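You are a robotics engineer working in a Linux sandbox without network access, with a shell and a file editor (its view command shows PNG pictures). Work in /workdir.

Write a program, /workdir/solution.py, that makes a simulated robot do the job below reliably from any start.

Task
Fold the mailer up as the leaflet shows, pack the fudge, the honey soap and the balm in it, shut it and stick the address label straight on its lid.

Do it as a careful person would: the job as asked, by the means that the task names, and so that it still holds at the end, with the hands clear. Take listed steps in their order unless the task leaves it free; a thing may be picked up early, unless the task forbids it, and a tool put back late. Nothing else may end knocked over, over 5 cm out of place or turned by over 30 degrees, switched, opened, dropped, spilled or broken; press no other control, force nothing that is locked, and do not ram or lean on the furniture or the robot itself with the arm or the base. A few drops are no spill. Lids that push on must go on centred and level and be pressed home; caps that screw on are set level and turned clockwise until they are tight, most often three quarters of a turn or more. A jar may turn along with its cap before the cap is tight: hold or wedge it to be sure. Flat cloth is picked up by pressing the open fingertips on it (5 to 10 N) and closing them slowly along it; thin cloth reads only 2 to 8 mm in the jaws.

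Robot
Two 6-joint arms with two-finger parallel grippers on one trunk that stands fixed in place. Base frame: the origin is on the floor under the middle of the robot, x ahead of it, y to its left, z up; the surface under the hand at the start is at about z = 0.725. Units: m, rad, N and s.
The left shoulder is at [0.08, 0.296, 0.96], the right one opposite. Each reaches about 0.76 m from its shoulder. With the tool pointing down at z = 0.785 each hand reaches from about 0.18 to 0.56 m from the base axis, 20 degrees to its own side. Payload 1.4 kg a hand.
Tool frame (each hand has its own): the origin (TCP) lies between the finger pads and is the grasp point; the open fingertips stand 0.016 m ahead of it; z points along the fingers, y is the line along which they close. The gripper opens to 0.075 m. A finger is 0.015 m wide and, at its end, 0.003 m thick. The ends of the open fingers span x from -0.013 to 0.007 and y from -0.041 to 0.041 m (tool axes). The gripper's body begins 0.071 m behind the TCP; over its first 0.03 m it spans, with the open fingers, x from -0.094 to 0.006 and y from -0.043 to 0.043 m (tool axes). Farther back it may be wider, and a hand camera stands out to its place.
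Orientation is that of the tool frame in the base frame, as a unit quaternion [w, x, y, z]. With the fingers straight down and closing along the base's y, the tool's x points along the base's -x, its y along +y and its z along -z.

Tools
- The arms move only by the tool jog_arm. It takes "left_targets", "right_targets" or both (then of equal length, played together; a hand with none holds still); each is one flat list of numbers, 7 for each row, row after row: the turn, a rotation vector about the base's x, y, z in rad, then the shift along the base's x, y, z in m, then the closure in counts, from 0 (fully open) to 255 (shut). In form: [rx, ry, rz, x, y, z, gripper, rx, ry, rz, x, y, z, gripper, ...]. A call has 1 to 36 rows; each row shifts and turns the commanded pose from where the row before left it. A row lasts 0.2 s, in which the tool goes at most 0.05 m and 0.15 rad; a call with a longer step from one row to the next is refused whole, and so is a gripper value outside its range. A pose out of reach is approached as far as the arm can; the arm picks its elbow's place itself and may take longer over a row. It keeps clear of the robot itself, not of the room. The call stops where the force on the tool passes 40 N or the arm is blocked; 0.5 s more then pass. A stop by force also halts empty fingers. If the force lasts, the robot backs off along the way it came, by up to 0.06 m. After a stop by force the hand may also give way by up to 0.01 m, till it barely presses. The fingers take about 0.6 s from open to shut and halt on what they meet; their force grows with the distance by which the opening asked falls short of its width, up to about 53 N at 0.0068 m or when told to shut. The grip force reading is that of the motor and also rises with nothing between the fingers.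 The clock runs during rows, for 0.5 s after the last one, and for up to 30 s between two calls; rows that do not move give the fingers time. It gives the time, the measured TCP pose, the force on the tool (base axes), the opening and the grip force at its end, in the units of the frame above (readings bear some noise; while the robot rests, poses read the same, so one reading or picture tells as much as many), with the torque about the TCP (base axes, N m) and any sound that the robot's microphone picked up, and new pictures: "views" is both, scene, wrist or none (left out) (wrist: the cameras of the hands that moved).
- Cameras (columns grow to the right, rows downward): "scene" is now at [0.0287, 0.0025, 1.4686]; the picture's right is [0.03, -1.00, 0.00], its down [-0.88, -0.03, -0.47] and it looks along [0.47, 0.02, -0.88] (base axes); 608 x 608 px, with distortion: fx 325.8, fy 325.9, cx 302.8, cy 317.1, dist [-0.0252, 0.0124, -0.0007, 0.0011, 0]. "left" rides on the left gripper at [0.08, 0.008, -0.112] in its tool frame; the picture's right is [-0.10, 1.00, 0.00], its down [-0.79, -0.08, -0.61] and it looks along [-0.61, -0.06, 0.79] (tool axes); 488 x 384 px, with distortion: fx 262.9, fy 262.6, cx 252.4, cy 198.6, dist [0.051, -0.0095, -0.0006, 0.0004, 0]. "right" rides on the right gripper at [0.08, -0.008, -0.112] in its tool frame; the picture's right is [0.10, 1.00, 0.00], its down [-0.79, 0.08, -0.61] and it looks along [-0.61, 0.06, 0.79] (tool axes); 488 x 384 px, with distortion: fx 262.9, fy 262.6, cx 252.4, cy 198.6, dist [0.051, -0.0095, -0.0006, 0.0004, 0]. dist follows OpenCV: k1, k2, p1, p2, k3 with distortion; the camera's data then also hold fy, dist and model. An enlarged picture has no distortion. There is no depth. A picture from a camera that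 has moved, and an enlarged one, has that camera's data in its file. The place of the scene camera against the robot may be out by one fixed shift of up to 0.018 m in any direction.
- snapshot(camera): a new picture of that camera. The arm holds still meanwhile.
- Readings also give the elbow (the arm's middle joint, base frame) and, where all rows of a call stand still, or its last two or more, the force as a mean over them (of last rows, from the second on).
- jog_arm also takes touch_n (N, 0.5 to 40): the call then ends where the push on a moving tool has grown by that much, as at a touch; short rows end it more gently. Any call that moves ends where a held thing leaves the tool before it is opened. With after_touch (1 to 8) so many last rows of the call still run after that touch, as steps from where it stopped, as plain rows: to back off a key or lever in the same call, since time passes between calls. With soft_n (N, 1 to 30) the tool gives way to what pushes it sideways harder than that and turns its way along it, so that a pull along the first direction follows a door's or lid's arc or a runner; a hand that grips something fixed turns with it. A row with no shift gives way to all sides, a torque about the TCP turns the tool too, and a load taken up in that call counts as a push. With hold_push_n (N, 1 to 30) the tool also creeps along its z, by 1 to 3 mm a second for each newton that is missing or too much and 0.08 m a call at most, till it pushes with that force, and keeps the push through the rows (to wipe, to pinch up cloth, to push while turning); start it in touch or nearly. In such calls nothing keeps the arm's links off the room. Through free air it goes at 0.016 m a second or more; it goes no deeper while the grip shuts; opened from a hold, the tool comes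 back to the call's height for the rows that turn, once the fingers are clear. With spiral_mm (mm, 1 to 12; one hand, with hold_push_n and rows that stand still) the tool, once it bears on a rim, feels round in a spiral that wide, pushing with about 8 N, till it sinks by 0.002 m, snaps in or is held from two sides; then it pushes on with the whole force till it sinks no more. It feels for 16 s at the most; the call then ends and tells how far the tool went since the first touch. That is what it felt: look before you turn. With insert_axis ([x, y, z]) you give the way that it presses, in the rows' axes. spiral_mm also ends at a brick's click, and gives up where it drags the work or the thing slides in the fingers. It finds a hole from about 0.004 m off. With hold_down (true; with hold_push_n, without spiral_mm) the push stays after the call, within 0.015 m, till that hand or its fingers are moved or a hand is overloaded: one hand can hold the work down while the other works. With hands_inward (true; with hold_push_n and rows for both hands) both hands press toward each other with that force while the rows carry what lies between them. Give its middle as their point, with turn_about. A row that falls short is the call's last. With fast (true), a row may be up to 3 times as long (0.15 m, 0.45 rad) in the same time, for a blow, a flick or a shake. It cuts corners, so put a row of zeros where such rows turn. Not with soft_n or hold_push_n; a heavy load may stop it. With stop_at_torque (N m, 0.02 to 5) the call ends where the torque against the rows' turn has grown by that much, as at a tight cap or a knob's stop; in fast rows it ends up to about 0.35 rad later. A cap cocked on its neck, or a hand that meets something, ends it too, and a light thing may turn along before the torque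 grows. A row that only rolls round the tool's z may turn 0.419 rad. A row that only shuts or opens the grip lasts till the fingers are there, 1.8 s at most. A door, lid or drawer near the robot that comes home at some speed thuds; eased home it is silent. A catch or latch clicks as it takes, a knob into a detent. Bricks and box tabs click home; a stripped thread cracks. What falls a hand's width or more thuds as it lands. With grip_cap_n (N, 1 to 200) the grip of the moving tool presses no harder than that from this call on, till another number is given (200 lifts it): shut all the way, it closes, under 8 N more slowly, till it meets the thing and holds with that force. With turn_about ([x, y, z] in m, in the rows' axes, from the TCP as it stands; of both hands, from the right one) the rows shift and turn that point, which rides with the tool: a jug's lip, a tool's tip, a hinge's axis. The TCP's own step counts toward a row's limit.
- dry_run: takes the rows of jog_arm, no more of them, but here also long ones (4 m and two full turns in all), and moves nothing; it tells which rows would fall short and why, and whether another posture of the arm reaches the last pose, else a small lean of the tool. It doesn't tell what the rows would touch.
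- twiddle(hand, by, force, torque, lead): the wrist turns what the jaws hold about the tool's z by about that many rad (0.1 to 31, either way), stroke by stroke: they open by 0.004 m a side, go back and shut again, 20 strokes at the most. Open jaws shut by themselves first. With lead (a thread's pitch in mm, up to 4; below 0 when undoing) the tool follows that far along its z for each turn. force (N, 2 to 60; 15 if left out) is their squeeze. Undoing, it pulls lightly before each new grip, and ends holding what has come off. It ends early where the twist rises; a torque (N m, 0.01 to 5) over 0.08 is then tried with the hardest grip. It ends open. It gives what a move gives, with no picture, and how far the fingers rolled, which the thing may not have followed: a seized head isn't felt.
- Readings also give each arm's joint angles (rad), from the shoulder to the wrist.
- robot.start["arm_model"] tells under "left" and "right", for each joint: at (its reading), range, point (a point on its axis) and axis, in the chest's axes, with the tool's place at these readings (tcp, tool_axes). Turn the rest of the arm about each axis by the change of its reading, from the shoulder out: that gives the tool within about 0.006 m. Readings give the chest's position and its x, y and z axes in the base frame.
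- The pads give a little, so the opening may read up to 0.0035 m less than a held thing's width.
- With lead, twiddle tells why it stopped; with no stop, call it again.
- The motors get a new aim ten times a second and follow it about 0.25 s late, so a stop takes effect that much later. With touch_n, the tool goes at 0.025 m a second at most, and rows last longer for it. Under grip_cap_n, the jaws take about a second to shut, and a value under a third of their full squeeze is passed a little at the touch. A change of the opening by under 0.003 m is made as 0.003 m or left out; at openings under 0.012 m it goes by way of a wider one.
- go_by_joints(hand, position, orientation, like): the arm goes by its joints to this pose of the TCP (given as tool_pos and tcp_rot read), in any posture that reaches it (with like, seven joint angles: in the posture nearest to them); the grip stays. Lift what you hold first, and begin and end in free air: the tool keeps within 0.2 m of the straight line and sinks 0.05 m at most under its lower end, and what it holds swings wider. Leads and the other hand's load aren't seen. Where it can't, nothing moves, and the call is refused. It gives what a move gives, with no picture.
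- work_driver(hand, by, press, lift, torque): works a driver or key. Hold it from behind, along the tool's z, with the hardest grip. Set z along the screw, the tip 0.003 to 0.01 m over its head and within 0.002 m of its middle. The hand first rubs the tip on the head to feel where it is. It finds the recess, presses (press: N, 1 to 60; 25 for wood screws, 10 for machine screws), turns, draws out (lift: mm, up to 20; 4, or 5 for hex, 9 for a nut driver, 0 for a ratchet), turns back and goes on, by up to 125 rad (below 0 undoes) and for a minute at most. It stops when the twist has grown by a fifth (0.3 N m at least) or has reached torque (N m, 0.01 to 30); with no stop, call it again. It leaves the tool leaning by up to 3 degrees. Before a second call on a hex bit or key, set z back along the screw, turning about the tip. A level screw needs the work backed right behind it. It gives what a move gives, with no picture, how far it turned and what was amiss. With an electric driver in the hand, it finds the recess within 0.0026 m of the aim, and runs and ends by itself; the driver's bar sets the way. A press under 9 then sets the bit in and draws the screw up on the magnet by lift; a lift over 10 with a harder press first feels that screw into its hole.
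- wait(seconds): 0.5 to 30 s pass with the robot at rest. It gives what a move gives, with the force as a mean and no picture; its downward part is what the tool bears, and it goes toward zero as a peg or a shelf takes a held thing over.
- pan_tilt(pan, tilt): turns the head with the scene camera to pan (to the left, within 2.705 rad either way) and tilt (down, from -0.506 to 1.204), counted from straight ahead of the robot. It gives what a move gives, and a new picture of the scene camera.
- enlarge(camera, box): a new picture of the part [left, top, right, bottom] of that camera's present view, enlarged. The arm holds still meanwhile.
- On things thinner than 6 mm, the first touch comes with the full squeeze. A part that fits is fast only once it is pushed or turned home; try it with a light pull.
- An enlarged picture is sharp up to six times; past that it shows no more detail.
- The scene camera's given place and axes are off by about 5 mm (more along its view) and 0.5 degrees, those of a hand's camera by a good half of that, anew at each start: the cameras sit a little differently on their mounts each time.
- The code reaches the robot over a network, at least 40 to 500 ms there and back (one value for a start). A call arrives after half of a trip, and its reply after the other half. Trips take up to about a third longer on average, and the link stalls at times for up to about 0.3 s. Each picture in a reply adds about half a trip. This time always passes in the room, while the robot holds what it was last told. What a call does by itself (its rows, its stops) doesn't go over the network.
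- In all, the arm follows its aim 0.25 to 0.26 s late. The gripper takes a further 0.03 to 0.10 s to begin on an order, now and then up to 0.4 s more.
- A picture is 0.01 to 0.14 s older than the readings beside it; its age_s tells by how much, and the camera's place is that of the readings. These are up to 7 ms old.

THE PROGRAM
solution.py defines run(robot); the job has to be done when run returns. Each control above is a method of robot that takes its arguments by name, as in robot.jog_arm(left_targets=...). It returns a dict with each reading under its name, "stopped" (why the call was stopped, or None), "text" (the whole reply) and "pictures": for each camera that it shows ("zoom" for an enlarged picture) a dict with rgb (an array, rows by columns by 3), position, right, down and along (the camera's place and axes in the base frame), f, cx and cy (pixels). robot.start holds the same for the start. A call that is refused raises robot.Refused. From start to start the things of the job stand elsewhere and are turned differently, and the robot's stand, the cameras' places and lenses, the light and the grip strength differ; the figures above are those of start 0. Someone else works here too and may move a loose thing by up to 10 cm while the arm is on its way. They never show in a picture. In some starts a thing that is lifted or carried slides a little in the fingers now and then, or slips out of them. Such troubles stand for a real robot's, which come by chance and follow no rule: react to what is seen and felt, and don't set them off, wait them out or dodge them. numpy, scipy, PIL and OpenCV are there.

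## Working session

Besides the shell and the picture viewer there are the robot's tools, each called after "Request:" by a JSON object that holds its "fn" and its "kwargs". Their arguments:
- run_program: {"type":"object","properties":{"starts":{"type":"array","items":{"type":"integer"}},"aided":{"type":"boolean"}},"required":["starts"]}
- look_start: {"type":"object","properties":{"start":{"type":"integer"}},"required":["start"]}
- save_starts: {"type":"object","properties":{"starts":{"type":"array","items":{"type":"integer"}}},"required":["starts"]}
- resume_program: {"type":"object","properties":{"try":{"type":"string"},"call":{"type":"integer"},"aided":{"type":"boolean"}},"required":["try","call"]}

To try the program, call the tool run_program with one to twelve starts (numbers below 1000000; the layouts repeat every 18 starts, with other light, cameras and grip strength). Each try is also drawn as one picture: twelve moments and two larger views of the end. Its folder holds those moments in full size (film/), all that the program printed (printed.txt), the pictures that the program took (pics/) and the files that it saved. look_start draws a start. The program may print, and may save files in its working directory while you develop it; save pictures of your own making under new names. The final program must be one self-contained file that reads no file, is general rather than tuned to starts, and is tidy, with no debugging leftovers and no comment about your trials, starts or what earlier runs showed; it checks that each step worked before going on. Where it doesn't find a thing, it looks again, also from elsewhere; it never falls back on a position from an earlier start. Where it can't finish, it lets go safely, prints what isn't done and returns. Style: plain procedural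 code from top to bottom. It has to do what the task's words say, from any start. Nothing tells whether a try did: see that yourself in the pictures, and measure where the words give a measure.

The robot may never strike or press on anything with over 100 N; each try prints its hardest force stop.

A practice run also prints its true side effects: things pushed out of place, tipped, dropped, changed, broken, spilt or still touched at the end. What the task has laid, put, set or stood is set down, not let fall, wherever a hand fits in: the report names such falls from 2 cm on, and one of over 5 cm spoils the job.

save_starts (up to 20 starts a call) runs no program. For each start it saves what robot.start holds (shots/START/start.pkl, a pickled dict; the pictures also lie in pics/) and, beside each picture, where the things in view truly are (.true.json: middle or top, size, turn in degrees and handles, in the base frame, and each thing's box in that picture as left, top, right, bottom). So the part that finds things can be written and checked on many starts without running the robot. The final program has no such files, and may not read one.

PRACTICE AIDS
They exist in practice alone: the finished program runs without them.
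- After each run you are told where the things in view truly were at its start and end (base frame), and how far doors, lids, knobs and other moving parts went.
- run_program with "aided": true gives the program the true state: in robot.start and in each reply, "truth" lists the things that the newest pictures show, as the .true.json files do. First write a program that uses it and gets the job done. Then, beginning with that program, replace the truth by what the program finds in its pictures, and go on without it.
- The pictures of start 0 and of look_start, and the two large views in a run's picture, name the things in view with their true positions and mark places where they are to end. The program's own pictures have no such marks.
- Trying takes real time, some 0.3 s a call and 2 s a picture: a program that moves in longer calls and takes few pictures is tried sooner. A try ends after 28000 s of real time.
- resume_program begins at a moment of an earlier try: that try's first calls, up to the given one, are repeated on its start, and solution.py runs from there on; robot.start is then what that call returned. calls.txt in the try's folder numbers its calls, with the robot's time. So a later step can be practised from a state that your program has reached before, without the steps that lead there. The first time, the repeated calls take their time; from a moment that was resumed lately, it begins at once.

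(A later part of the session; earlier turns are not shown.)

Request:
{"fn": "run_program", "kwargs": {"starts": [301,302,303,304,305,306,307,308,309,310,311,312]}}

```text
start 301: the program ran to its end; ended at 1214 s after 685 calls; force stops 0; side effects: none; picture: runs/164_start301/film.png
truly, at the start (base frame, m): mailer middle [0.36, -0.066, 0.726], turned -65.0 degrees; fudge middle [0.376, 0.374, 0.734], turned -60.0 degrees; mailer inside top [0.364, -0.064, 0.728], turned -65.0 degrees; honey soap middle [0.568, 0.225, 0.734], turned 23.0 degrees; balm middle [0.228, 0.334, 0.734], turned 83.0 degrees; address label middle [0.426, -0.395, 0.8], turned -76.0 degrees; mailer front wall middle [0.281, -0.103, 0.726], turned to 0.0 degrees (shut 90.0, open 0.0); mailer right front ear middle [0.33, -0.207, 0.726], turned to -0.0 degrees (shut 90.0, open 0.0); mailer right outer wall middle [0.413, -0.179, 0.726], turned to -0.0 degrees (shut 90.0, open 0.0); mailer left front ear middle [0.233, 0.002, 0.726], turned to -0.0 degrees (shut 90.0, open 0.0); mailer back wall middle [0.44, -0.029, 0.726], turned to -0.0 degrees (shut 90.0, open 0.0); mailer left inner wall middle [0.279, 0.11, 0.726], turned to 0.0 degrees (shut 90.0, open 0.0); mailer left outer wall middle [0.308, 0.048, 0.726], turned to -0.0 degrees (shut 90.0, open 0.0); mailer left wall top middle [0.293, 0.079, 0.726], turned to 0.0 degrees (shut 90.0, open 0.0); mailer right wall top middle [0.427, -0.211, 0.726], turned to 0.0 degrees (shut 90.0, open 0.0); mailer right back ear middle [0.487, -0.134, 0.726], turned to 0.0 degrees (shut 90.0, open 0.0)
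truly, at the end (base frame, m): mailer middle [0.388, -0.015, 0.726], turned -81.0 degrees; balm middle [0.389, 0.036, 0.737], turned 91.0 degrees; address label middle [0.389, -0.034, 0.789], turned -80.0 degrees; label feeder middle [0.465, -0.386, 0.762], turned -76.0 degrees; mailer right wall top middle [0.401, -0.104, 0.79], turned to 90.2 degrees (shut 90.0, open 0.0); mailer right front ear middle [0.37, -0.109, 0.757], turned to 89.5 degrees (shut 90.0, open 0.0); mailer right outer wall middle [0.402, -0.107, 0.758], turned to 89.6 degrees (shut 90.0, open 0.0)
truly, parts that move: mailer front wall turns from 90 (shut) to 0 (open) degrees: 0 at the start, 0 to 136.4 on the way, 89.3 at the end; mailer right front ear turns from 90 (shut) to 0 (open) degrees: -0 at the start, -3.5 to 153.6 on the way, 89.5 at the end; mailer right outer wall turns from 90 (shut) to 0 (open) degrees: -0 at the start, -0 to 90.4 on the way, 89.6 at the end; mailer left front ear turns from 90 (shut) to 0 (open) degrees: -0 at the start, -3.5 to 153.5 on the way, 89.5 at the end; mailer back wall turns from 90 (shut) to 0 (open) degrees: -0 at the start, -0.1 to 152.8 on the way, 91.1 at the end; mailer left inner wall turns from 90 (shut) to 0 (open) degrees: 0 at the start, 0 to 98.9 on the way, 88.9 at the end; mailer left outer wall turns from 90 (shut) to 0 (open) degrees: -0 at the start, -0 to 90.4 on the way, 89.6 at the end; mailer left wall top turns from 90 (shut) to 0 (open) degrees: 0 at the start, 0 to 97.6 on the way, 90.5 at the end
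The mailer is folded, packed, shut and labelled.

start 302: the program ran to its end; ended at 1242 s after 686 calls; force stops 0; side effects: none; picture: runs/164_start302/film.png
truly, at the start (base frame, m): mailer middle [0.449, -0.126, 0.726], turned -76.0 degrees; fudge middle [0.533, 0.338, 0.734], turned -161.0 degrees; mailer inside top [0.453, -0.125, 0.728], turned -76.0 degrees; honey soap middle [0.599, 0.113, 0.734], turned -142.0 degrees; balm middle [0.445, 0.208, 0.734], turned 59.0 degrees; address label middle [0.586, -0.429, 0.8], turned -75.0 degrees; mailer front wall middle [0.364, -0.147, 0.726], turned to 0.0 degrees (shut 90.0, open 0.0); mailer right front ear middle [0.393, -0.258, 0.726], turned to -0.0 degrees (shut 90.0, open 0.0); mailer right outer wall middle [0.48, -0.247, 0.726], turned to -0.0 degrees (shut 90.0, open 0.0); mailer left front ear middle [0.337, -0.035, 0.726], turned to -0.0 degrees (shut 90.0, open 0.0); mailer right wall top middle [0.488, -0.281, 0.726], turned to 0.0 degrees (shut 90.0, open 0.0); mailer left inner wall middle [0.402, 0.063, 0.726], turned to 0.0 degrees (shut 90.0, open 0.0); mailer right inner wall middle [0.496, -0.314, 0.726], turned to 0.0 degrees (shut 90.0, open 0.0); mailer left wall top middle [0.41, 0.029, 0.726], turned to 0.0 degrees (shut 90.0, open 0.0); mailer left outer wall middle [0.419, -0.004, 0.726], turned to -0.0 degrees (shut 90.0, open 0.0); mailer back wall middle [0.535, -0.104, 0.726], turned to -0.0 degrees (shut 90.0, open 0.0)
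truly, at the end (base frame, m): mailer middle [0.391, 0.038, 0.726], turned -92.0 degrees; balm middle [0.399, 0.085, 0.737], turned -31.0 degrees; address label middle [0.389, 0.02, 0.789], turned -91.0 degrees; mailer left wall top middle [0.393, 0.128, 0.79], turned to 88.7 degrees (shut 90.0, open 0.0); label feeder middle [0.625, -0.418, 0.762], turned -75.0 degrees; mailer left front ear middle [0.361, 0.129, 0.757], turned to 89.5 degrees (shut 90.0, open 0.0); mailer left outer wall middle [0.393, 0.131, 0.758], turned to 89.6 degrees (shut 90.0, open 0.0); mailer left inner wall middle [0.393, 0.124, 0.759], turned to 90.6 degrees (shut 90.0, open 0.0); mailer left lid wing middle [0.394, 0.118, 0.764], turned to 95.5 degrees (shut 90.0, open 0.0)
truly, parts that move: mailer front wall turns from 90 (shut) to 0 (open) degrees: 0 at the start, 0 to 140.4 on the way, 89.4 at the end; mailer right front ear turns from 90 (shut) to 0 (open) degrees: -0 at the start, -11.3 to 148.7 on the way, 89.5 at the end; mailer right outer wall turns from 90 (shut) to 0 (open) degrees: -0 at the start, -0 to 90.4 on the way, 89.6 at the end; mailer left front ear turns from 90 (shut) to 0 (open) degrees: -0 at the start, -11.3 to 151.4 on the way, 89.5 at the end; mailer right wall top turns from 90 (shut) to 0 (open) degrees: 0 at the start, 0 to 99.3 on the way, 91.5 at the end; mailer left inner wall turns from 90 (shut) to 0 (open) degrees: 0 at the start, -0.1 to 113.2 on the way, 90.6 at the end; mailer right inner wall turns from 90 (shut) to 0 (open) degrees: 0 at the start, -0.1 to 110.9 on the way, 87.9 at the end; mailer left wall top turns from 90 (shut) to 0 (open) degrees: 0 at the start, 0 to 98.5 on the way, 88.7 at the end
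The mailer is folded, packed, shut and labelled.

start 303: the program ran to its end; ended at 1424 s after 771 calls; force stops 0; side effects: none; picture: runs/164_start303/film.png
truly, at the start (base frame, m): mailer middle [0.299, 0.044, 0.726], turned -106.0 degrees; fudge middle [0.525, 0.278, 0.734], turned -86.0 degrees; mailer inside top [0.303, 0.043, 0.728], turned -106.0 degrees; honey soap middle [0.402, 0.307, 0.734], turned -36.0 degrees; balm middle [0.206, 0.425, 0.734], turned 22.0 degrees; address label middle [0.301, -0.318, 0.8], turned -57.0 degrees; mailer right outer wall middle [0.264, -0.076, 0.726], turned to -0.0 degrees (shut 90.0, open 0.0); mailer right wall top middle [0.254, -0.11, 0.726], turned to 0.0 degrees (shut 90.0, open 0.0); mailer right front ear middle [0.184, -0.042, 0.726], turned to -0.0 degrees (shut 90.0, open 0.0); mailer right back ear middle [0.35, -0.09, 0.726], turned to 0.0 degrees (shut 90.0, open 0.0); mailer right inner wall middle [0.245, -0.142, 0.726], turned to 0.0 degrees (shut 90.0, open 0.0); mailer front wall middle [0.215, 0.068, 0.726], turned to 0.0 degrees (shut 90.0, open 0.0); mailer back wall middle [0.384, 0.02, 0.726], turned to -0.0 degrees (shut 90.0, open 0.0); mailer left inner wall middle [0.353, 0.231, 0.726], turned to 0.0 degrees (shut 90.0, open 0.0); mailer right lid wing middle [0.437, -0.106, 0.726], turned to 0.0 degrees (shut 90.0, open 0.0); mailer left wall top middle [0.343, 0.198, 0.726], turned to 0.0 degrees (shut 90.0, open 0.0)
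truly, at the end (base frame, m): mailer middle [0.407, 0.03, 0.726], turned -74.0 degrees; balm middle [0.4, 0.08, 0.737], turned -111.0 degrees; address label middle [0.408, 0.01, 0.789], turned -73.0 degrees; label feeder middle [0.335, -0.296, 0.762], turned -57.0 degrees; mailer left wall top middle [0.383, 0.117, 0.79], turned to 86.7 degrees (shut 90.0, open 0.0); mailer left outer wall middle [0.382, 0.12, 0.758], turned to 89.6 degrees (shut 90.0, open 0.0); mailer left inner wall middle [0.384, 0.113, 0.759], turned to 92.6 degrees (shut 90.0, open 0.0); mailer left front ear middle [0.352, 0.108, 0.757], turned to 89.5 degrees (shut 90.0, open 0.0); mailer left lid wing middle [0.387, 0.107, 0.764], turned to 96.4 degrees (shut 90.0, open 0.0)
truly, parts that move: mailer right outer wall turns from 90 (shut) to 0 (open) degrees: -0 at the start, -0.1 to 90.4 on the way, 89.6 at the end; mailer right wall top turns from 90 (shut) to 0 (open) degrees: 0 at the start, -0.3 to 99.4 on the way, 91.4 at the end; mailer right front ear turns from 90 (shut) to 0 (open) degrees: -0 at the start, -5.4 to 148.4 on the way, 89.5 at the end; mailer right back ear turns from 90 (shut) to 0 (open) degrees: 0 at the start, -26.6 to 150.1 on the way, 89.5 at the end; mailer right inner wall turns from 90 (shut) to 0 (open) degrees: 0 at the start, -0.1 to 111.6 on the way, 88 at the end; mailer front wall turns from 90 (shut) to 0 (open) degrees: 0 at the start, 0 to 137.5 on the way, 89.3 at the end; mailer back wall turns from 90 (shut) to 0 (open) degrees: -0 at the start, -0.1 to 152.2 on the way, 91.1 at the end; mailer left inner wall turns from 90 (shut) to 0 (open) degrees: 0 at the start, 0 to 114.9 on the way, 92.6 at the end
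The mailer is folded, packed, shut and labelled.

start 304: the program ran to its end; ended at 1229 s after 739 calls; force stops 0; side effects: none; picture: runs/164_start304/film.png
truly, at the start (base frame, m): mailer middle [0.351, -0.007, 0.726], turned -115.0 degrees; fudge middle [0.506, 0.279, 0.734], turned 34.0 degrees; mailer inside top [0.355, -0.008, 0.728], turned -115.0 degrees; honey soap middle [0.253, 0.307, 0.734], turned 83.0 degrees; balm middle [0.331, 0.482, 0.734], turned 98.0 degrees; address label middle [0.372, -0.367, 0.8], turned -74.0 degrees; mailer left inner wall middle [0.434, 0.169, 0.726], turned to 0.0 degrees (shut 90.0, open 0.0); mailer left wall top middle [0.419, 0.138, 0.726], turned to 0.0 degrees (shut 90.0, open 0.0); mailer left front ear middle [0.322, 0.134, 0.726], turned to -0.0 degrees (shut 90.0, open 0.0); mailer left outer wall middle [0.404, 0.106, 0.726], turned to -0.0 degrees (shut 90.0, open 0.0); mailer right front ear middle [0.224, -0.074, 0.726], turned to -0.0 degrees (shut 90.0, open 0.0); mailer front wall middle [0.272, 0.031, 0.726], turned to 0.0 degrees (shut 90.0, open 0.0); mailer right outer wall middle [0.298, -0.12, 0.726], turned to -0.0 degrees (shut 90.0, open 0.0); mailer right wall top middle [0.283, -0.151, 0.726], turned to 0.0 degrees (shut 90.0, open 0.0); mailer right inner wall middle [0.268, -0.182, 0.726], turned to 0.0 degrees (shut 90.0, open 0.0); mailer right back ear middle [0.381, -0.148, 0.726], turned to 0.0 degrees (shut 90.0, open 0.0)
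truly, at the end (base frame, m): mailer middle [0.4, -0.069, 0.726], turned -74.0 degrees; balm middle [0.393, -0.019, 0.737], turned 35.0 degrees; address label middle [0.401, -0.087, 0.789], turned -78.0 degrees; label feeder middle [0.41, -0.356, 0.762], turned -74.0 degrees; mailer right wall top middle [0.424, -0.156, 0.79], turned to 90.0 degrees (shut 90.0, open 0.0); mailer right front ear middle [0.393, -0.164, 0.757], turned to 89.5 degrees (shut 90.0, open 0.0); mailer right outer wall middle [0.425, -0.159, 0.758], turned to 89.6 degrees (shut 90.0, open 0.0); mailer right inner wall middle [0.423, -0.152, 0.759], turned to 89.3 degrees (shut 90.0, open 0.0); mailer right lid wing middle [0.422, -0.146, 0.764], turned to 93.6 degrees (shut 90.0, open 0.0)
truly, parts that move: mailer left inner wall turns from 90 (shut) to 0 (open) degrees: 0 at the start, 0 to 114.7 on the way, 92.4 at the end; mailer left wall top turns from 90 (shut) to 0 (open) degrees: 0 at the start, 0 to 98.9 on the way, 86.9 at the end; mailer left front ear turns from 90 (shut) to 0 (open) degrees: -0 at the start, -6.5 to 147.7 on the way, 89.5 at the end; mailer left outer wall turns from 90 (shut) to 0 (open) degrees: -0 at the start, -0.1 to 90.5 on the way, 89.6 at the end; mailer right front ear turns from 90 (shut) to 0 (open) degrees: -0 at the start, -6.5 to 152.3 on the way, 89.5 at the end; mailer front wall turns from 90 (shut) to 0 (open) degrees: 0 at the start, 0 to 138.1 on the way, 89.3 at the end; mailer right outer wall turns from 90 (shut) to 0 (open) degrees: -0 at the start, -0 to 90.4 on the way, 89.6 at the end; mailer right wall top turns from 90 (shut) to 0 (open) degrees: 0 at the start, 0 to 99.4 on the way, 90 at the end
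Could not make room: the left hand does not hold the fudge (it is 0.0 mm open).
Could not pack the balm: stopped in row 4 (left hand): the held thing left the tool; the commanded pose is now the measured one.
The mailer is folded, packed, shut and labelled.

start 305: the program ran to its end; ended at 1413 s after 676 calls; force stops 0; side effects: none; picture: runs/164_start305/film.png
truly, at the start (base frame, m): mailer middle [0.371, 0.065, 0.726], turned -106.0 degrees; fudge middle [0.63, 0.26, 0.734], turned 62.0 degrees; mailer inside top [0.375, 0.064, 0.728], turned -106.0 degrees; honey soap middle [0.499, 0.432, 0.734], turned 93.0 degrees; balm middle [0.287, 0.353, 0.734], turned 31.0 degrees; address label middle [0.368, -0.361, 0.8], turned -88.0 degrees; mailer right front ear middle [0.256, -0.021, 0.726], turned to -0.0 degrees (shut 90.0, open 0.0); mailer right outer wall middle [0.337, -0.055, 0.726], turned to -0.0 degrees (shut 90.0, open 0.0); mailer right wall top middle [0.327, -0.088, 0.726], turned to 0.0 degrees (shut 90.0, open 0.0); mailer left inner wall middle [0.425, 0.252, 0.726], turned to 0.0 degrees (shut 90.0, open 0.0); mailer right inner wall middle [0.317, -0.121, 0.726], turned to 0.0 degrees (shut 90.0, open 0.0); mailer left wall top middle [0.416, 0.219, 0.726], turned to 0.0 degrees (shut 90.0, open 0.0); mailer left front ear middle [0.32, 0.2, 0.726], turned to -0.0 degrees (shut 90.0, open 0.0); mailer front wall middle [0.287, 0.09, 0.726], turned to 0.0 degrees (shut 90.0, open 0.0); mailer left outer wall middle [0.406, 0.185, 0.726], turned to -0.0 degrees (shut 90.0, open 0.0); mailer right back ear middle [0.423, -0.069, 0.726], turned to 0.0 degrees (shut 90.0, open 0.0)
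truly, at the end (base frame, m): mailer middle [0.393, -0.025, 0.726], turned -91.0 degrees; balm middle [0.399, 0.025, 0.737], turned -119.0 degrees; address label middle [0.392, -0.045, 0.79], turned -91.0 degrees; label feeder middle [0.408, -0.36, 0.762], turned -88.0 degrees; mailer right wall top middle [0.391, -0.115, 0.789], turned to 91.6 degrees (shut 90.0, open 0.0); mailer right front ear middle [0.359, -0.115, 0.757], turned to 89.5 degrees (shut 90.0, open 0.0)
truly, parts that move: mailer right front ear turns from 90 (shut) to 0 (open) degrees: -0 at the start, -3.8 to 147.5 on the way, 89.5 at the end; mailer right outer wall turns from 90 (shut) to 0 (open) degrees: -0 at the start, -0.1 to 90.4 on the way, 89.6 at the end; mailer right wall top turns from 90 (shut) to 0 (open) degrees: 0 at the start, 0 to 99.4 on the way, 91.6 at the end; mailer left inner wall turns from 90 (shut) to 0 (open) degrees: 0 at the start, 0 to 110 on the way, 91.6 at the end; mailer right inner wall turns from 90 (shut) to 0 (open) degrees: 0 at the start, -0.1 to 108.5 on the way, 87.7 at the end; mailer left wall top turns from 90 (shut) to 0 (open) degrees: 0 at the start, 0 to 99 on the way, 87.8 at the end; mailer left front ear turns from 90 (shut) to 0 (open) degrees: -0 at the start, -3.8 to 148.6 on the way, 89.5 at the end; mailer front wall turns from 90 (shut) to 0 (open) degrees: 0 at the start, 0 to 136.6 on the way, 89.3 at the end
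The mailer is folded, packed, shut and labelled.

start 306: the program ran to its end; ended at 1228 s after 728 calls; force stops 0; side effects: none; picture: runs/164_start306/film.png
truly, at the start (base frame, m): mailer middle [0.406, -0.03, 0.726], turned -90.0 degrees; fudge middle [0.55, 0.192, 0.734], turned 158.0 degrees; mailer inside top [0.41, -0.03, 0.728], turned -90.0 degrees; honey soap middle [0.38, 0.367, 0.734], turned -55.0 degrees; balm middle [0.502, 0.295, 0.734], turned 175.0 degrees; address label middle [0.464, -0.336, 0.8], turned -123.0 degrees; mailer right front ear middle [0.319, -0.146, 0.726], turned to -0.0 degrees (shut 90.0, open 0.0); mailer front wall middle [0.318, -0.031, 0.726], turned to 0.0 degrees (shut 90.0, open 0.0); mailer right outer wall middle [0.406, -0.155, 0.726], turned to -0.0 degrees (shut 90.0, open 0.0); mailer right wall top middle [0.406, -0.19, 0.726], turned to 0.0 degrees (shut 90.0, open 0.0); mailer right inner wall middle [0.406, -0.225, 0.726], turned to 0.0 degrees (shut 90.0, open 0.0); mailer right back ear middle [0.493, -0.145, 0.726], turned to 0.0 degrees (shut 90.0, open 0.0); mailer left front ear middle [0.319, 0.084, 0.726], turned to -0.0 degrees (shut 90.0, open 0.0); mailer back wall middle [0.494, -0.03, 0.726], turned to -0.0 degrees (shut 90.0, open 0.0); mailer left outer wall middle [0.405, 0.095, 0.726], turned to -0.0 degrees (shut 90.0, open 0.0); mailer left wall top middle [0.405, 0.129, 0.726], turned to 0.0 degrees (shut 90.0, open 0.0)
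truly, at the end (base frame, m): mailer middle [0.397, 0.042, 0.726], turned -88.0 degrees; balm middle [0.404, 0.092, 0.737], turned 88.0 degrees; address label middle [0.398, 0.019, 0.789], turned -88.0 degrees; label feeder middle [0.498, -0.358, 0.762], turned -123.0 degrees; mailer left wall top middle [0.394, 0.132, 0.79], turned to 86.5 degrees (shut 90.0, open 0.0); mailer left front ear middle [0.363, 0.131, 0.757], turned to 89.5 degrees (shut 90.0, open 0.0); mailer left outer wall middle [0.394, 0.135, 0.758], turned to 89.6 degrees (shut 90.0, open 0.0); mailer left inner wall middle [0.394, 0.128, 0.759], turned to 92.8 degrees (shut 90.0, open 0.0); mailer left lid wing middle [0.396, 0.121, 0.764], turned to 96.1 degrees (shut 90.0, open 0.0)
truly, parts that move: mailer right front ear turns from 90 (shut) to 0 (open) degrees: -0 at the start, -7.2 to 149.4 on the way, 89.5 at the end; mailer front wall turns from 90 (shut) to 0 (open) degrees: 0 at the start, 0 to 138.4 on the way, 89.3 at the end; mailer right outer wall turns from 90 (shut) to 0 (open) degrees: -0 at the start, -0 to 90.4 on the way, 89.6 at the end; mailer right wall top turns from 90 (shut) to 0 (open) degrees: 0 at the start, 0 to 99.5 on the way, 91.7 at the end; mailer right inner wall turns from 90 (shut) to 0 (open) degrees: 0 at the start, -0.1 to 111.7 on the way, 87.7 at the end; mailer right back ear turns from 90 (shut) to 0 (open) degrees: 0 at the start, -26.6 to 149 on the way, 89.5 at the end; mailer left front ear turns from 90 (shut) to 0 (open) degrees: -0 at the start, -7.2 to 149.4 on the way, 89.5 at the end; mailer back wall turns from 90 (shut) to 0 (open) degrees: -0 at the start, -0.1 to 152.2 on the way, 91 at the end
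Could not shut the lid: the lid is not shut.
The mailer is folded, packed, shut and labelled.

start 307: the program ran to its end; ended at 1344 s after 763 calls; force stops 0; side effects: none; picture: runs/164_start307/film.png
truly, at the start (base frame, m): mailer middle [0.337, -0.008, 0.726], turned -115.0 degrees; fudge middle [0.491, 0.413, 0.734], turned 173.0 degrees; mailer inside top [0.341, -0.009, 0.728], turned -115.0 degrees; honey soap middle [0.326, 0.395, 0.734], turned 41.0 degrees; balm middle [0.422, 0.311, 0.734], turned -79.0 degrees; address label middle [0.413, -0.265, 0.8], turned -107.0 degrees; mailer front wall middle [0.258, 0.03, 0.726], turned to 0.0 degrees (shut 90.0, open 0.0); mailer right front ear middle [0.21, -0.075, 0.727], turned to -0.0 degrees (shut 90.0, open 0.0); mailer right outer wall middle [0.284, -0.121, 0.727], turned to 0.0 degrees (shut 90.0, open 0.0); mailer left front ear middle [0.308, 0.133, 0.727], turned to 0.0 degrees (shut 90.0, open 0.0); mailer right wall top middle [0.269, -0.152, 0.727], turned to 0.0 degrees (shut 90.0, open 0.0); mailer back wall middle [0.417, -0.045, 0.726], turned to 0.0 degrees (shut 90.0, open 0.0); mailer left outer wall middle [0.391, 0.105, 0.727], turned to 0.0 degrees (shut 90.0, open 0.0); mailer right back ear middle [0.367, -0.149, 0.727], turned to 0.0 degrees (shut 90.0, open 0.0); mailer right inner wall middle [0.255, -0.183, 0.727], turned to 0.0 degrees (shut 90.0, open 0.0); mailer left wall top middle [0.405, 0.137, 0.727], turned to 0.0 degrees (shut 90.0, open 0.0)
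truly, at the end (base frame, m): mailer middle [0.398, 0.049, 0.726], turned -91.0 degrees; balm middle [0.403, 0.099, 0.737], turned -124.0 degrees; address label middle [0.397, 0.033, 0.789], turned -91.0 degrees; label feeder middle [0.451, -0.277, 0.762], turned -107.0 degrees; mailer left wall top middle [0.399, 0.139, 0.79], turned to 85.7 degrees (shut 90.0, open 0.0); mailer left front ear middle [0.367, 0.14, 0.757], turned to 89.5 degrees (shut 90.0, open 0.0); mailer left outer wall middle [0.399, 0.143, 0.758], turned to 89.6 degrees (shut 90.0, open 0.0); mailer left inner wall middle [0.399, 0.136, 0.759], turned to 93.6 degrees (shut 90.0, open 0.0); mailer left lid wing middle [0.4, 0.129, 0.764], turned to 95.4 degrees (shut 90.0, open 0.0)
truly, parts that move: mailer front wall turns from 90 (shut) to 0 (open) degrees: 0 at the start, 0 to 141.1 on the way, 89.3 at the end; mailer right front ear turns from 90 (shut) to 0 (open) degrees: -0 at the start, -12.8 to 149.9 on the way, 89.5 at the end; mailer right outer wall turns from 90 (shut) to 0 (open) degrees: 0 at the start, -0.1 to 90.4 on the way, 89.6 at the end; mailer left front ear turns from 90 (shut) to 0 (open) degrees: 0 at the start, -12.8 to 151.3 on the way, 89.5 at the end; mailer right wall top turns from 90 (shut) to 0 (open) degrees: 0 at the start, 0 to 99.3 on the way, 90.9 at the end; mailer back wall turns from 90 (shut) to 0 (open) degrees: 0 at the start, -0.1 to 152.9 on the way, 91.1 at the end; mailer left outer wall turns from 90 (shut) to 0 (open) degrees: 0 at the start, -0.1 to 90.4 on the way, 89.6 at the end; mailer right back ear turns from 90 (shut) to 0 (open) degrees: 0 at the start, -28 to 147.1 on the way, 89.5 at the end
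Could not fold the left ears and side wall: the left back ear did not go round.
Could not fold the left ears and side wall: the left hand cannot reach [395. 302. 906.].
The mailer is folded, packed, shut and labelled.

start 308: the program ran to its end; ended at 1333 s after 742 calls; force stops 0; side effects: none; picture: runs/164_start308/film.png
truly, at the start (base frame, m): mailer middle [0.371, -0.03, 0.726], turned -70.0 degrees; fudge middle [0.318, 0.319, 0.734], turned 156.0 degrees; mailer inside top [0.375, -0.029, 0.728], turned -70.0 degrees; honey soap middle [0.419, 0.416, 0.734], turned 41.0 degrees; balm middle [0.516, 0.304, 0.734], turned -77.0 degrees; address label middle [0.325, -0.293, 0.8], turned -122.0 degrees; mailer front wall middle [0.289, -0.06, 0.726], turned to 0.0 degrees (shut 90.0, open 0.0); mailer left front ear middle [0.251, 0.048, 0.726], turned to -0.0 degrees (shut 90.0, open 0.0); mailer left outer wall middle [0.329, 0.087, 0.726], turned to -0.0 degrees (shut 90.0, open 0.0); mailer right front ear middle [0.329, -0.168, 0.726], turned to -0.0 degrees (shut 90.0, open 0.0); mailer left wall top middle [0.317, 0.12, 0.726], turned to 0.0 degrees (shut 90.0, open 0.0); mailer right outer wall middle [0.414, -0.148, 0.726], turned to -0.0 degrees (shut 90.0, open 0.0); mailer back wall middle [0.454, 0.0, 0.726], turned to -0.0 degrees (shut 90.0, open 0.0); mailer left inner wall middle [0.305, 0.152, 0.726], turned to 0.0 degrees (shut 90.0, open 0.0); mailer left back ear middle [0.414, 0.107, 0.726], turned to 0.0 degrees (shut 90.0, open 0.0); mailer right wall top middle [0.426, -0.181, 0.726], turned to 0.0 degrees (shut 90.0, open 0.0)
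truly, at the end (base frame, m): mailer middle [0.384, 0.037, 0.726], turned -88.0 degrees; balm middle [0.387, 0.086, 0.737], turned -162.0 degrees; address label middle [0.384, 0.021, 0.789], turned -88.0 degrees; label feeder middle [0.359, -0.315, 0.762], turned -122.0 degrees; mailer left wall top middle [0.381, 0.128, 0.79], turned to 86.8 degrees (shut 90.0, open 0.0); mailer left outer wall middle [0.381, 0.131, 0.758], turned to 89.6 degrees (shut 90.0, open 0.0); mailer left front ear middle [0.349, 0.126, 0.757], turned to 89.5 degrees (shut 90.0, open 0.0); mailer left inner wall middle [0.381, 0.124, 0.759], turned to 92.5 degrees (shut 90.0, open 0.0); mailer left lid wing middle [0.382, 0.117, 0.765], turned to 95.9 degrees (shut 90.0, open 0.0)
truly, parts that move: mailer front wall turns from 90 (shut) to 0 (open) degrees: 0 at the start, 0 to 138.4 on the way, 89.3 at the end; mailer left front ear turns from 90 (shut) to 0 (open) degrees: -0 at the start, -7.1 to 149.9 on the way, 89.5 at the end; mailer left outer wall turns from 90 (shut) to 0 (open) degrees: -0 at the start, -0.1 to 90.4 on the way, 89.6 at the end; mailer right front ear turns from 90 (shut) to 0 (open) degrees: -0 at the start, -7.1 to 148.4 on the way, 89.5 at the end; mailer left wall top turns from 90 (shut) to 0 (open) degrees: 0 at the start, -0.3 to 98.3 on the way, 86.8 at the end; mailer right outer wall turns from 90 (shut) to 0 (open) degrees: -0 at the start, -0 to 90.4 on the way, 89.6 at the end; mailer back wall turns from 90 (shut) to 0 (open) degrees: -0 at the start, -0.1 to 152.8 on the way, 91 at the end; mailer left inner wall turns from 90 (shut) to 0 (open) degrees: 0 at the start, 0 to 112.7 on the way, 92.5 at the end
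The mailer is folded, packed, shut and labelled.

start 309: the program ran to its end; ended at 1218 s after 697 calls; force stops 0; side effects: none; picture: runs/164_start309/film.png
truly, at the start (base frame, m): mailer middle [0.273, -0.121, 0.726], turned -97.0 degrees; fudge middle [0.429, 0.136, 0.734], turned -81.0 degrees; mailer inside top [0.277, -0.121, 0.728], turned -97.0 degrees; honey soap middle [0.207, 0.241, 0.734], turned 128.0 degrees; balm middle [0.36, 0.41, 0.734], turned 176.0 degrees; address label middle [0.34, -0.417, 0.8], turned -118.0 degrees; mailer left inner wall middle [0.296, 0.072, 0.726], turned to 0.0 degrees (shut 90.0, open 0.0); mailer left wall top middle [0.292, 0.038, 0.726], turned to 0.0 degrees (shut 90.0, open 0.0); mailer left outer wall middle [0.287, 0.003, 0.726], turned to -0.0 degrees (shut 90.0, open 0.0); mailer left back ear middle [0.372, -0.017, 0.726], turned to 0.0 degrees (shut 90.0, open 0.0); mailer left front ear middle [0.2, 0.004, 0.726], turned to -0.0 degrees (shut 90.0, open 0.0); mailer left lid wing middle [0.459, -0.037, 0.726], turned to 0.0 degrees (shut 90.0, open 0.0); mailer back wall middle [0.36, -0.131, 0.726], turned to -0.0 degrees (shut 90.0, open 0.0); mailer right outer wall middle [0.258, -0.245, 0.726], turned to -0.0 degrees (shut 90.0, open 0.0); mailer right back ear middle [0.345, -0.245, 0.726], turned to 0.0 degrees (shut 90.0, open 0.0); mailer front wall middle [0.186, -0.11, 0.726], turned to 0.0 degrees (shut 90.0, open 0.0)
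truly, at the end (base frame, m): mailer middle [0.39, 0.036, 0.726], turned -91.0 degrees; balm middle [0.396, 0.085, 0.737], turned 85.0 degrees; address label middle [0.387, 0.016, 0.789], turned -92.0 degrees; label feeder middle [0.376, -0.436, 0.762], turned -118.0 degrees; mailer left wall top middle [0.392, 0.126, 0.79], turned to 88.7 degrees (shut 90.0, open 0.0); mailer left front ear middle [0.36, 0.127, 0.757], turned to 89.5 degrees (shut 90.0, open 0.0); mailer left outer wall middle [0.392, 0.13, 0.758], turned to 89.6 degrees (shut 90.0, open 0.0); mailer left inner wall middle [0.392, 0.123, 0.759], turned to 90.6 degrees (shut 90.0, open 0.0); mailer left lid wing middle [0.393, 0.118, 0.764], turned to 90.8 degrees (shut 90.0, open 0.0)
truly, parts that move: mailer left inner wall turns from 90 (shut) to 0 (open) degrees: 0 at the start, -0.1 to 113.3 on the way, 90.6 at the end; mailer left wall top turns from 90 (shut) to 0 (open) degrees: 0 at the start, 0 to 98.8 on the way, 88.7 at the end; mailer left outer wall turns from 90 (shut) to 0 (open) degrees: -0 at the start, -0.2 to 90.5 on the way, 89.6 at the end; mailer left back ear turns from 90 (shut) to 0 (open) degrees: 0 at the start, -43 to 151.1 on the way, 89.5 at the end; mailer left front ear turns from 90 (shut) to 0 (open) degrees: -0 at the start, -10.3 to 149.9 on the way, 89.5 at the end; mailer left lid wing turns from 90 (shut) to 0 (open) degrees: 0 at the start, 0 to 159.6 on the way, 90.8 at the end; mailer back wall turns from 90 (shut) to 0 (open) degrees: -0 at the start, -0.1 to 152.6 on the way, 91.1 at the end; mailer right outer wall turns from 90 (shut) to 0 (open) degrees: -0 at the start, -0 to 90.4 on the way, 89.6 at the end
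The mailer is folded, packed, shut and labelled.

start 310: the program ran to its end; ended at 1169 s after 660 calls; force stops 0; side effects: none; picture: runs/164_start310/film.png
truly, at the start (base frame, m): mailer middle [0.419, 0.044, 0.726], turned -95.0 degrees; fudge middle [0.51, 0.509, 0.734], turned 154.0 degrees; mailer inside top [0.423, 0.043, 0.728], turned -95.0 degrees; honey soap middle [0.605, 0.284, 0.734], turned 11.0 degrees; balm middle [0.405, 0.397, 0.734], turned 101.0 degrees; mailer right front ear middle [0.323, -0.063, 0.726], turned to -0.0 degrees (shut 90.0, open 0.0); mailer front wall middle [0.332, 0.051, 0.726], turned to 0.0 degrees (shut 90.0, open 0.0); mailer right outer wall middle [0.408, -0.081, 0.726], turned to -0.0 degrees (shut 90.0, open 0.0); mailer right wall top middle [0.405, -0.116, 0.726], turned to 0.0 degrees (shut 90.0, open 0.0); mailer left front ear middle [0.342, 0.166, 0.726], turned to -0.0 degrees (shut 90.0, open 0.0); mailer right inner wall middle [0.403, -0.15, 0.726], turned to 0.0 degrees (shut 90.0, open 0.0); mailer left inner wall middle [0.435, 0.237, 0.726], turned to 0.0 degrees (shut 90.0, open 0.0); mailer left wall top middle [0.433, 0.203, 0.726], turned to 0.0 degrees (shut 90.0, open 0.0); mailer left outer wall middle [0.43, 0.168, 0.726], turned to -0.0 degrees (shut 90.0, open 0.0); mailer right back ear middle [0.496, -0.078, 0.726], turned to 0.0 degrees (shut 90.0, open 0.0); mailer back wall middle [0.507, 0.036, 0.726], turned to -0.0 degrees (shut 90.0, open 0.0)
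truly, at the end (base frame, m): mailer middle [0.386, 0.046, 0.726], turned -90.0 degrees; balm middle [0.393, 0.095, 0.737], turned 10.0 degrees; address label middle [0.385, 0.027, 0.789], turned -90.0 degrees; mailer left wall top middle [0.386, 0.136, 0.79], turned to 87.6 degrees (shut 90.0, open 0.0); mailer left front ear middle [0.355, 0.136, 0.757], turned to 89.5 degrees (shut 90.0, open 0.0); mailer left outer wall middle [0.386, 0.139, 0.758], turned to 89.6 degrees (shut 90.0, open 0.0); mailer left inner wall middle [0.386, 0.132, 0.759], turned to 91.7 degrees (shut 90.0, open 0.0); mailer left lid wing middle [0.387, 0.125, 0.764], turned to 96.5 degrees (shut 90.0, open 0.0)
truly, parts that move: mailer right front ear turns from 90 (shut) to 0 (open) degrees: -0 at the start, -5.6 to 146.4 on the way, 89.5 at the end; mailer front wall turns from 90 (shut) to 0 (open) degrees: 0 at the start, 0 to 137.6 on the way, 89.3 at the end; mailer right outer wall turns from 90 (shut) to 0 (open) degrees: -0 at the start, -0.1 to 90.4 on the way, 89.6 at the end; mailer right wall top turns from 90 (shut) to 0 (open) degrees: 0 at the start, 0 to 99.3 on the way, 91.9 at the end; mailer left front ear turns from 90 (shut) to 0 (open) degrees: -0 at the start, -5.6 to 149.4 on the way, 89.5 at the end; mailer right inner wall turns from 90 (shut) to 0 (open) degrees: 0 at the start, -0.1 to 97.9 on the way, 87.4 at the end; mailer left inner wall turns from 90 (shut) to 0 (open) degrees: 0 at the start, 0 to 113.4 on the way, 91.7 at the end; mailer left wall top turns from 90 (shut) to 0 (open) degrees: 0 at the start, 0 to 98.6 on the way, 87.6 at the end
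The mailer is folded, packed, shut and labelled.

start 311: the program ran to its end; ended at 1120 s after 667 calls; force stops 0; side effects: none; picture: runs/164_start311/film.png
truly, at the start (base frame, m): mailer middle [0.306, -0.028, 0.726], turned -120.0 degrees; fudge middle [0.445, 0.267, 0.734], turned 16.0 degrees; mailer inside top [0.309, -0.03, 0.728], turned -120.0 degrees; honey soap middle [0.288, 0.272, 0.734], turned 141.0 degrees; balm middle [0.5, 0.152, 0.734], turned 79.0 degrees; address label middle [0.359, -0.339, 0.8], turned -110.0 degrees; mailer left inner wall middle [0.403, 0.14, 0.726], turned to 0.0 degrees (shut 90.0, open 0.0); mailer right outer wall middle [0.243, -0.137, 0.726], turned to -0.0 degrees (shut 90.0, open 0.0); mailer front wall middle [0.23, 0.016, 0.726], turned to 0.0 degrees (shut 90.0, open 0.0); mailer left front ear middle [0.288, 0.115, 0.726], turned to -0.0 degrees (shut 90.0, open 0.0); mailer left wall top middle [0.386, 0.11, 0.726], turned to 0.0 degrees (shut 90.0, open 0.0); mailer right front ear middle [0.173, -0.084, 0.726], turned to -0.0 degrees (shut 90.0, open 0.0); mailer right wall top middle [0.226, -0.167, 0.726], turned to 0.0 degrees (shut 90.0, open 0.0); mailer back wall middle [0.382, -0.072, 0.726], turned to -0.0 degrees (shut 90.0, open 0.0); mailer left outer wall middle [0.368, 0.08, 0.726], turned to -0.0 degrees (shut 90.0, open 0.0); mailer right back ear middle [0.323, -0.171, 0.726], turned to 0.0 degrees (shut 90.0, open 0.0)
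truly, at the end (base frame, m): mailer middle [0.392, 0.043, 0.726], turned -88.0 degrees; balm middle [0.396, 0.092, 0.737], turned -9.0 degrees; address label middle [0.393, 0.023, 0.789], turned -86.0 degrees; label feeder middle [0.397, -0.353, 0.762], turned -110.0 degrees; mailer left wall top middle [0.389, 0.133, 0.79], turned to 88.2 degrees (shut 90.0, open 0.0); mailer left front ear middle [0.358, 0.132, 0.757], turned to 89.5 degrees (shut 90.0, open 0.0); mailer left outer wall middle [0.389, 0.136, 0.758], turned to 89.6 degrees (shut 90.0, open 0.0); mailer left inner wall middle [0.389, 0.129, 0.759], turned to 91.1 degrees (shut 90.0, open 0.0); mailer left lid wing middle [0.391, 0.123, 0.764], turned to 93.0 degrees (shut 90.0, open 0.0)
truly, parts that move: mailer left inner wall turns from 90 (shut) to 0 (open) degrees: 0 at the start, -0.1 to 112.9 on the way, 91.1 at the end; mailer right outer wall turns from 90 (shut) to 0 (open) degrees: -0 at the start, -0.1 to 90.4 on the way, 89.6 at the end; mailer front wall turns from 90 (shut) to 0 (open) degrees: 0 at the start, 0 to 139.3 on the way, 89.4 at the end; mailer left front ear turns from 90 (shut) to 0 (open) degrees: -0 at the start, -9 to 151.1 on the way, 89.5 at the end; mailer left wall top turns from 90 (shut) to 0 (open) degrees: 0 at the start, 0 to 94.2 on the way, 88.2 at the end; mailer right front ear turns from 90 (shut) to 0 (open) degrees: -0 at the start, -9 to 150.5 on the way, 89.5 at the end; mailer right wall top turns from 90 (shut) to 0 (open) degrees: 0 at the start, 0 to 99.2 on the way, 91.1 at the end; mailer back wall turns from 90 (shut) to 0 (open) degrees: -0 at the start, -0.1 to 152.4 on the way, 91 at the end
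The mailer is folded, packed, shut and labelled.

start 312: the program ran to its end; ended at 1570 s after 770 calls; force stops 0; side effects: none; picture: runs/164_start312/film.png
truly, at the start (base frame, m): mailer middle [0.248, 0.053, 0.726], turned -102.0 degrees; fudge middle [0.497, 0.289, 0.734], turned -84.0 degrees; mailer inside top [0.252, 0.052, 0.728], turned -102.0 degrees; honey soap middle [0.257, 0.349, 0.734], turned 101.0 degrees; balm middle [0.32, 0.455, 0.734], turned 98.0 degrees; address label middle [0.489, -0.233, 0.8], turned -116.0 degrees; mailer right outer wall middle [0.221, -0.069, 0.726], turned to -0.0 degrees (shut 90.0, open 0.0); mailer back wall middle [0.334, 0.034, 0.726], turned to -0.0 degrees (shut 90.0, open 0.0); mailer right back ear middle [0.307, -0.078, 0.726], turned to 0.0 degrees (shut 90.0, open 0.0); mailer right wall top middle [0.213, -0.103, 0.726], turned to 0.0 degrees (shut 90.0, open 0.0); mailer left inner wall middle [0.289, 0.243, 0.726], turned to 0.0 degrees (shut 90.0, open 0.0); mailer front wall middle [0.162, 0.072, 0.726], turned to 0.0 degrees (shut 90.0, open 0.0); mailer right inner wall middle [0.206, -0.136, 0.726], turned to 0.0 degrees (shut 90.0, open 0.0); mailer right lid wing middle [0.396, -0.087, 0.726], turned to 0.0 degrees (shut 90.0, open 0.0); mailer left wall top middle [0.282, 0.209, 0.726], turned to 0.0 degrees (shut 90.0, open 0.0); mailer lid middle [0.418, 0.015, 0.726], turned to -0.0 degrees (shut 90.0, open 0.0)
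truly, at the end (base frame, m): mailer middle [0.408, -0.007, 0.726], turned -98.0 degrees; balm middle [0.421, 0.041, 0.737], turned -30.0 degrees; address label middle [0.404, -0.025, 0.789], turned -98.0 degrees; label feeder middle [0.526, -0.25, 0.762], turned -116.0 degrees
truly, parts that move: mailer right outer wall turns from 90 (shut) to 0 (open) degrees: -0 at the start, -0.1 to 90.4 on the way, 89.6 at the end; mailer back wall turns from 90 (shut) to 0 (open) degrees: -0 at the start, -0.1 to 152.4 on the way, 91 at the end; mailer right back ear turns from 90 (shut) to 0 (open) degrees: 0 at the start, -26.9 to 146.8 on the way, 89.5 at the end; mailer right wall top turns from 90 (shut) to 0 (open) degrees: 0 at the start, -0.3 to 99.5 on the way, 91.3 at the end; mailer left inner wall turns from 90 (shut) to 0 (open) degrees: 0 at the start, 0 to 112.4 on the way, 92 at the end; mailer front wall turns from 90 (shut) to 0 (open) degrees: 0 at the start, 0 to 138 on the way, 89.4 at the end; mailer right inner wall turns from 90 (shut) to 0 (open) degrees: 0 at the start, 0 to 111.8 on the way, 88 at the end; mailer right lid wing turns from 90 (shut) to 0 (open) degrees: 0 at the start, -1.3 to 160.5 on the way, 95.6 at the end
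The mailer is folded, packed, shut and labelled.
```

```bash
cd /workdir && python - <<'E'
import glob
from PIL import Image,ImageDraw
W=Image.new('RGB',(4*480,3*480))
for i,r in enumerate(sorted(glob.glob('runs/164_*'))):
    f=sorted(glob.glob(r+'/pics/*_zoom.png'),key=lambda s:int(s.split('/')[-1].split('_')[0]))[-2]
    im=Image.open(f).convert('RGB');im.thumbnail((480,480));ImageDraw.Draw(im).text((3,3),r[9:],fill=(255,0,255));W.paste(im,((i%4)*480,(i//4)*480))
W.save('pics/m.png')
E
```

```text
(no output)
```

View /workdir/pics/m.png

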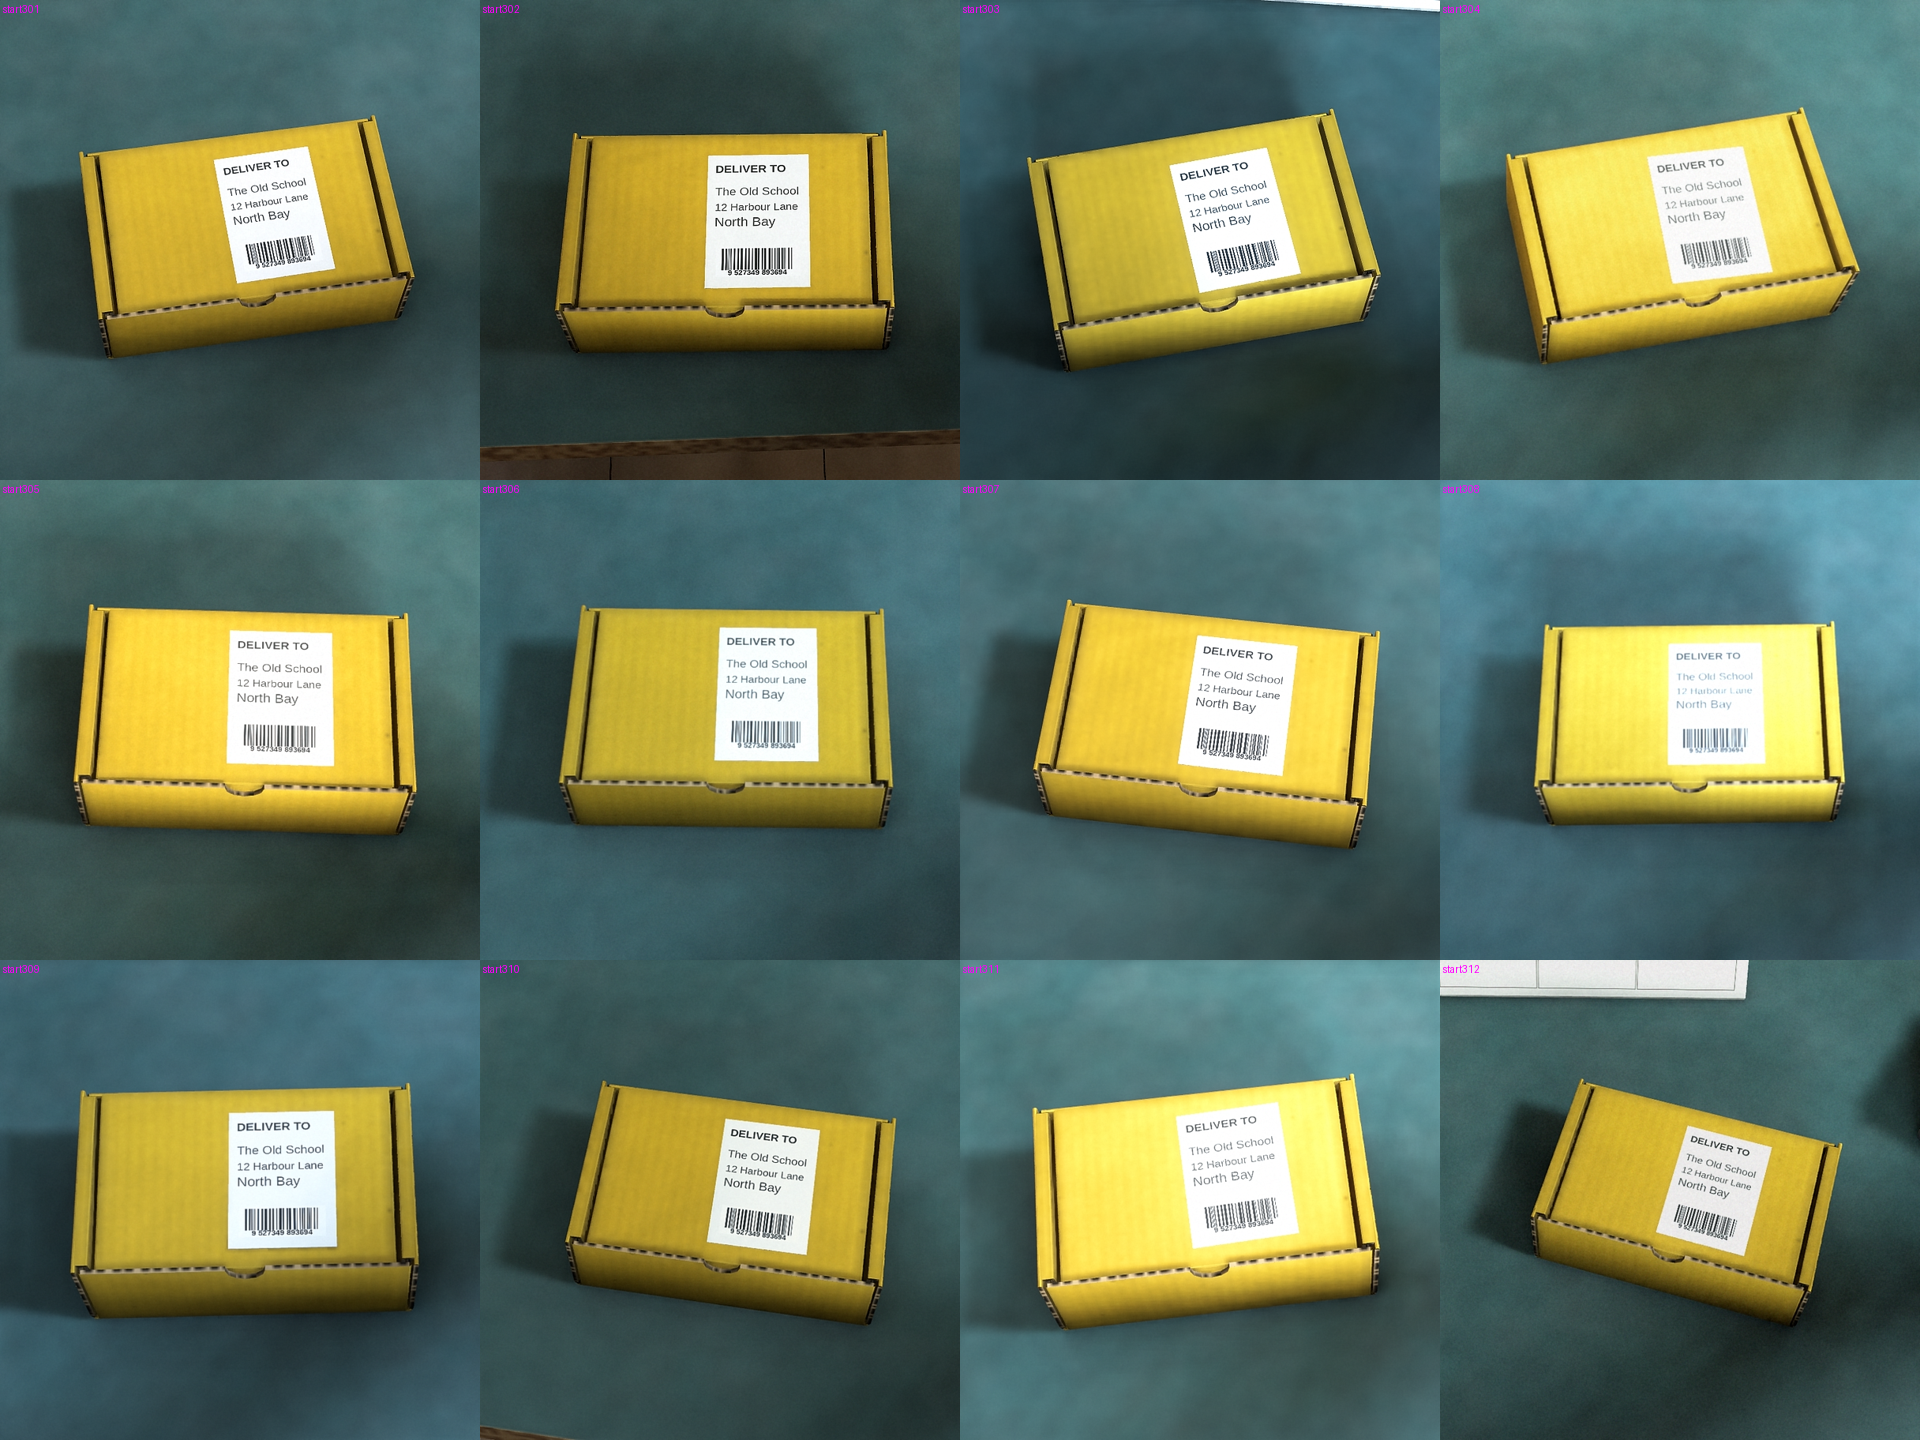

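```bash
cd /workdir && python - <<'E'
import glob,numpy as np
from PIL import Image,ImageDraw
W=Image.new('RGB',(6*320,2*320))
for i,r in enumerate(sorted(glob.glob('runs/164_*'))):
    fs=sorted(glob.glob(r+'/pics/*_zoom.png'),key=lambda s:int(s.split('/')[-1].split('_')[0]))
    for f in fs[::-1]:
        a=np.log(np.array(Image.open(f).convert('RGB'),float)+4)
        if ((a[...,2]-a[...,1]>.2)&(a[...,0]-a[...,1]>.1)).mean()>.008: break
    im=Image.open(f).convert('RGB');im.thumbnail((320,320));ImageDraw.Draw(im).text((3,3),r[9:]+' '+f.split('/')[-1],fill=(255,0,255));W.paste(im,((i%6)*320,(i//6)*320))
W.save('pics/m.png')
E
ls runs/164_start306/pics/*.png | xargs -n1 basename | sort -n | tail -22 | tr '\n' ' '
```

```text
585_zoom.png 590_zoom.png 600_zoom.png 606_zoom.png 623_zoom.png 628_zoom.png 634_zoom.png 651_zoom.png 656_zoom.png 657_zoom.png 658_zoom.png 693_zoom.png 694_zoom.png 725_zoom.png 726_scene.png 727_zoom.png 729_right.png 735_zoom.png 738_zoom.png 742_zoom.png 778_zoom.png 779_zoom.png 
```

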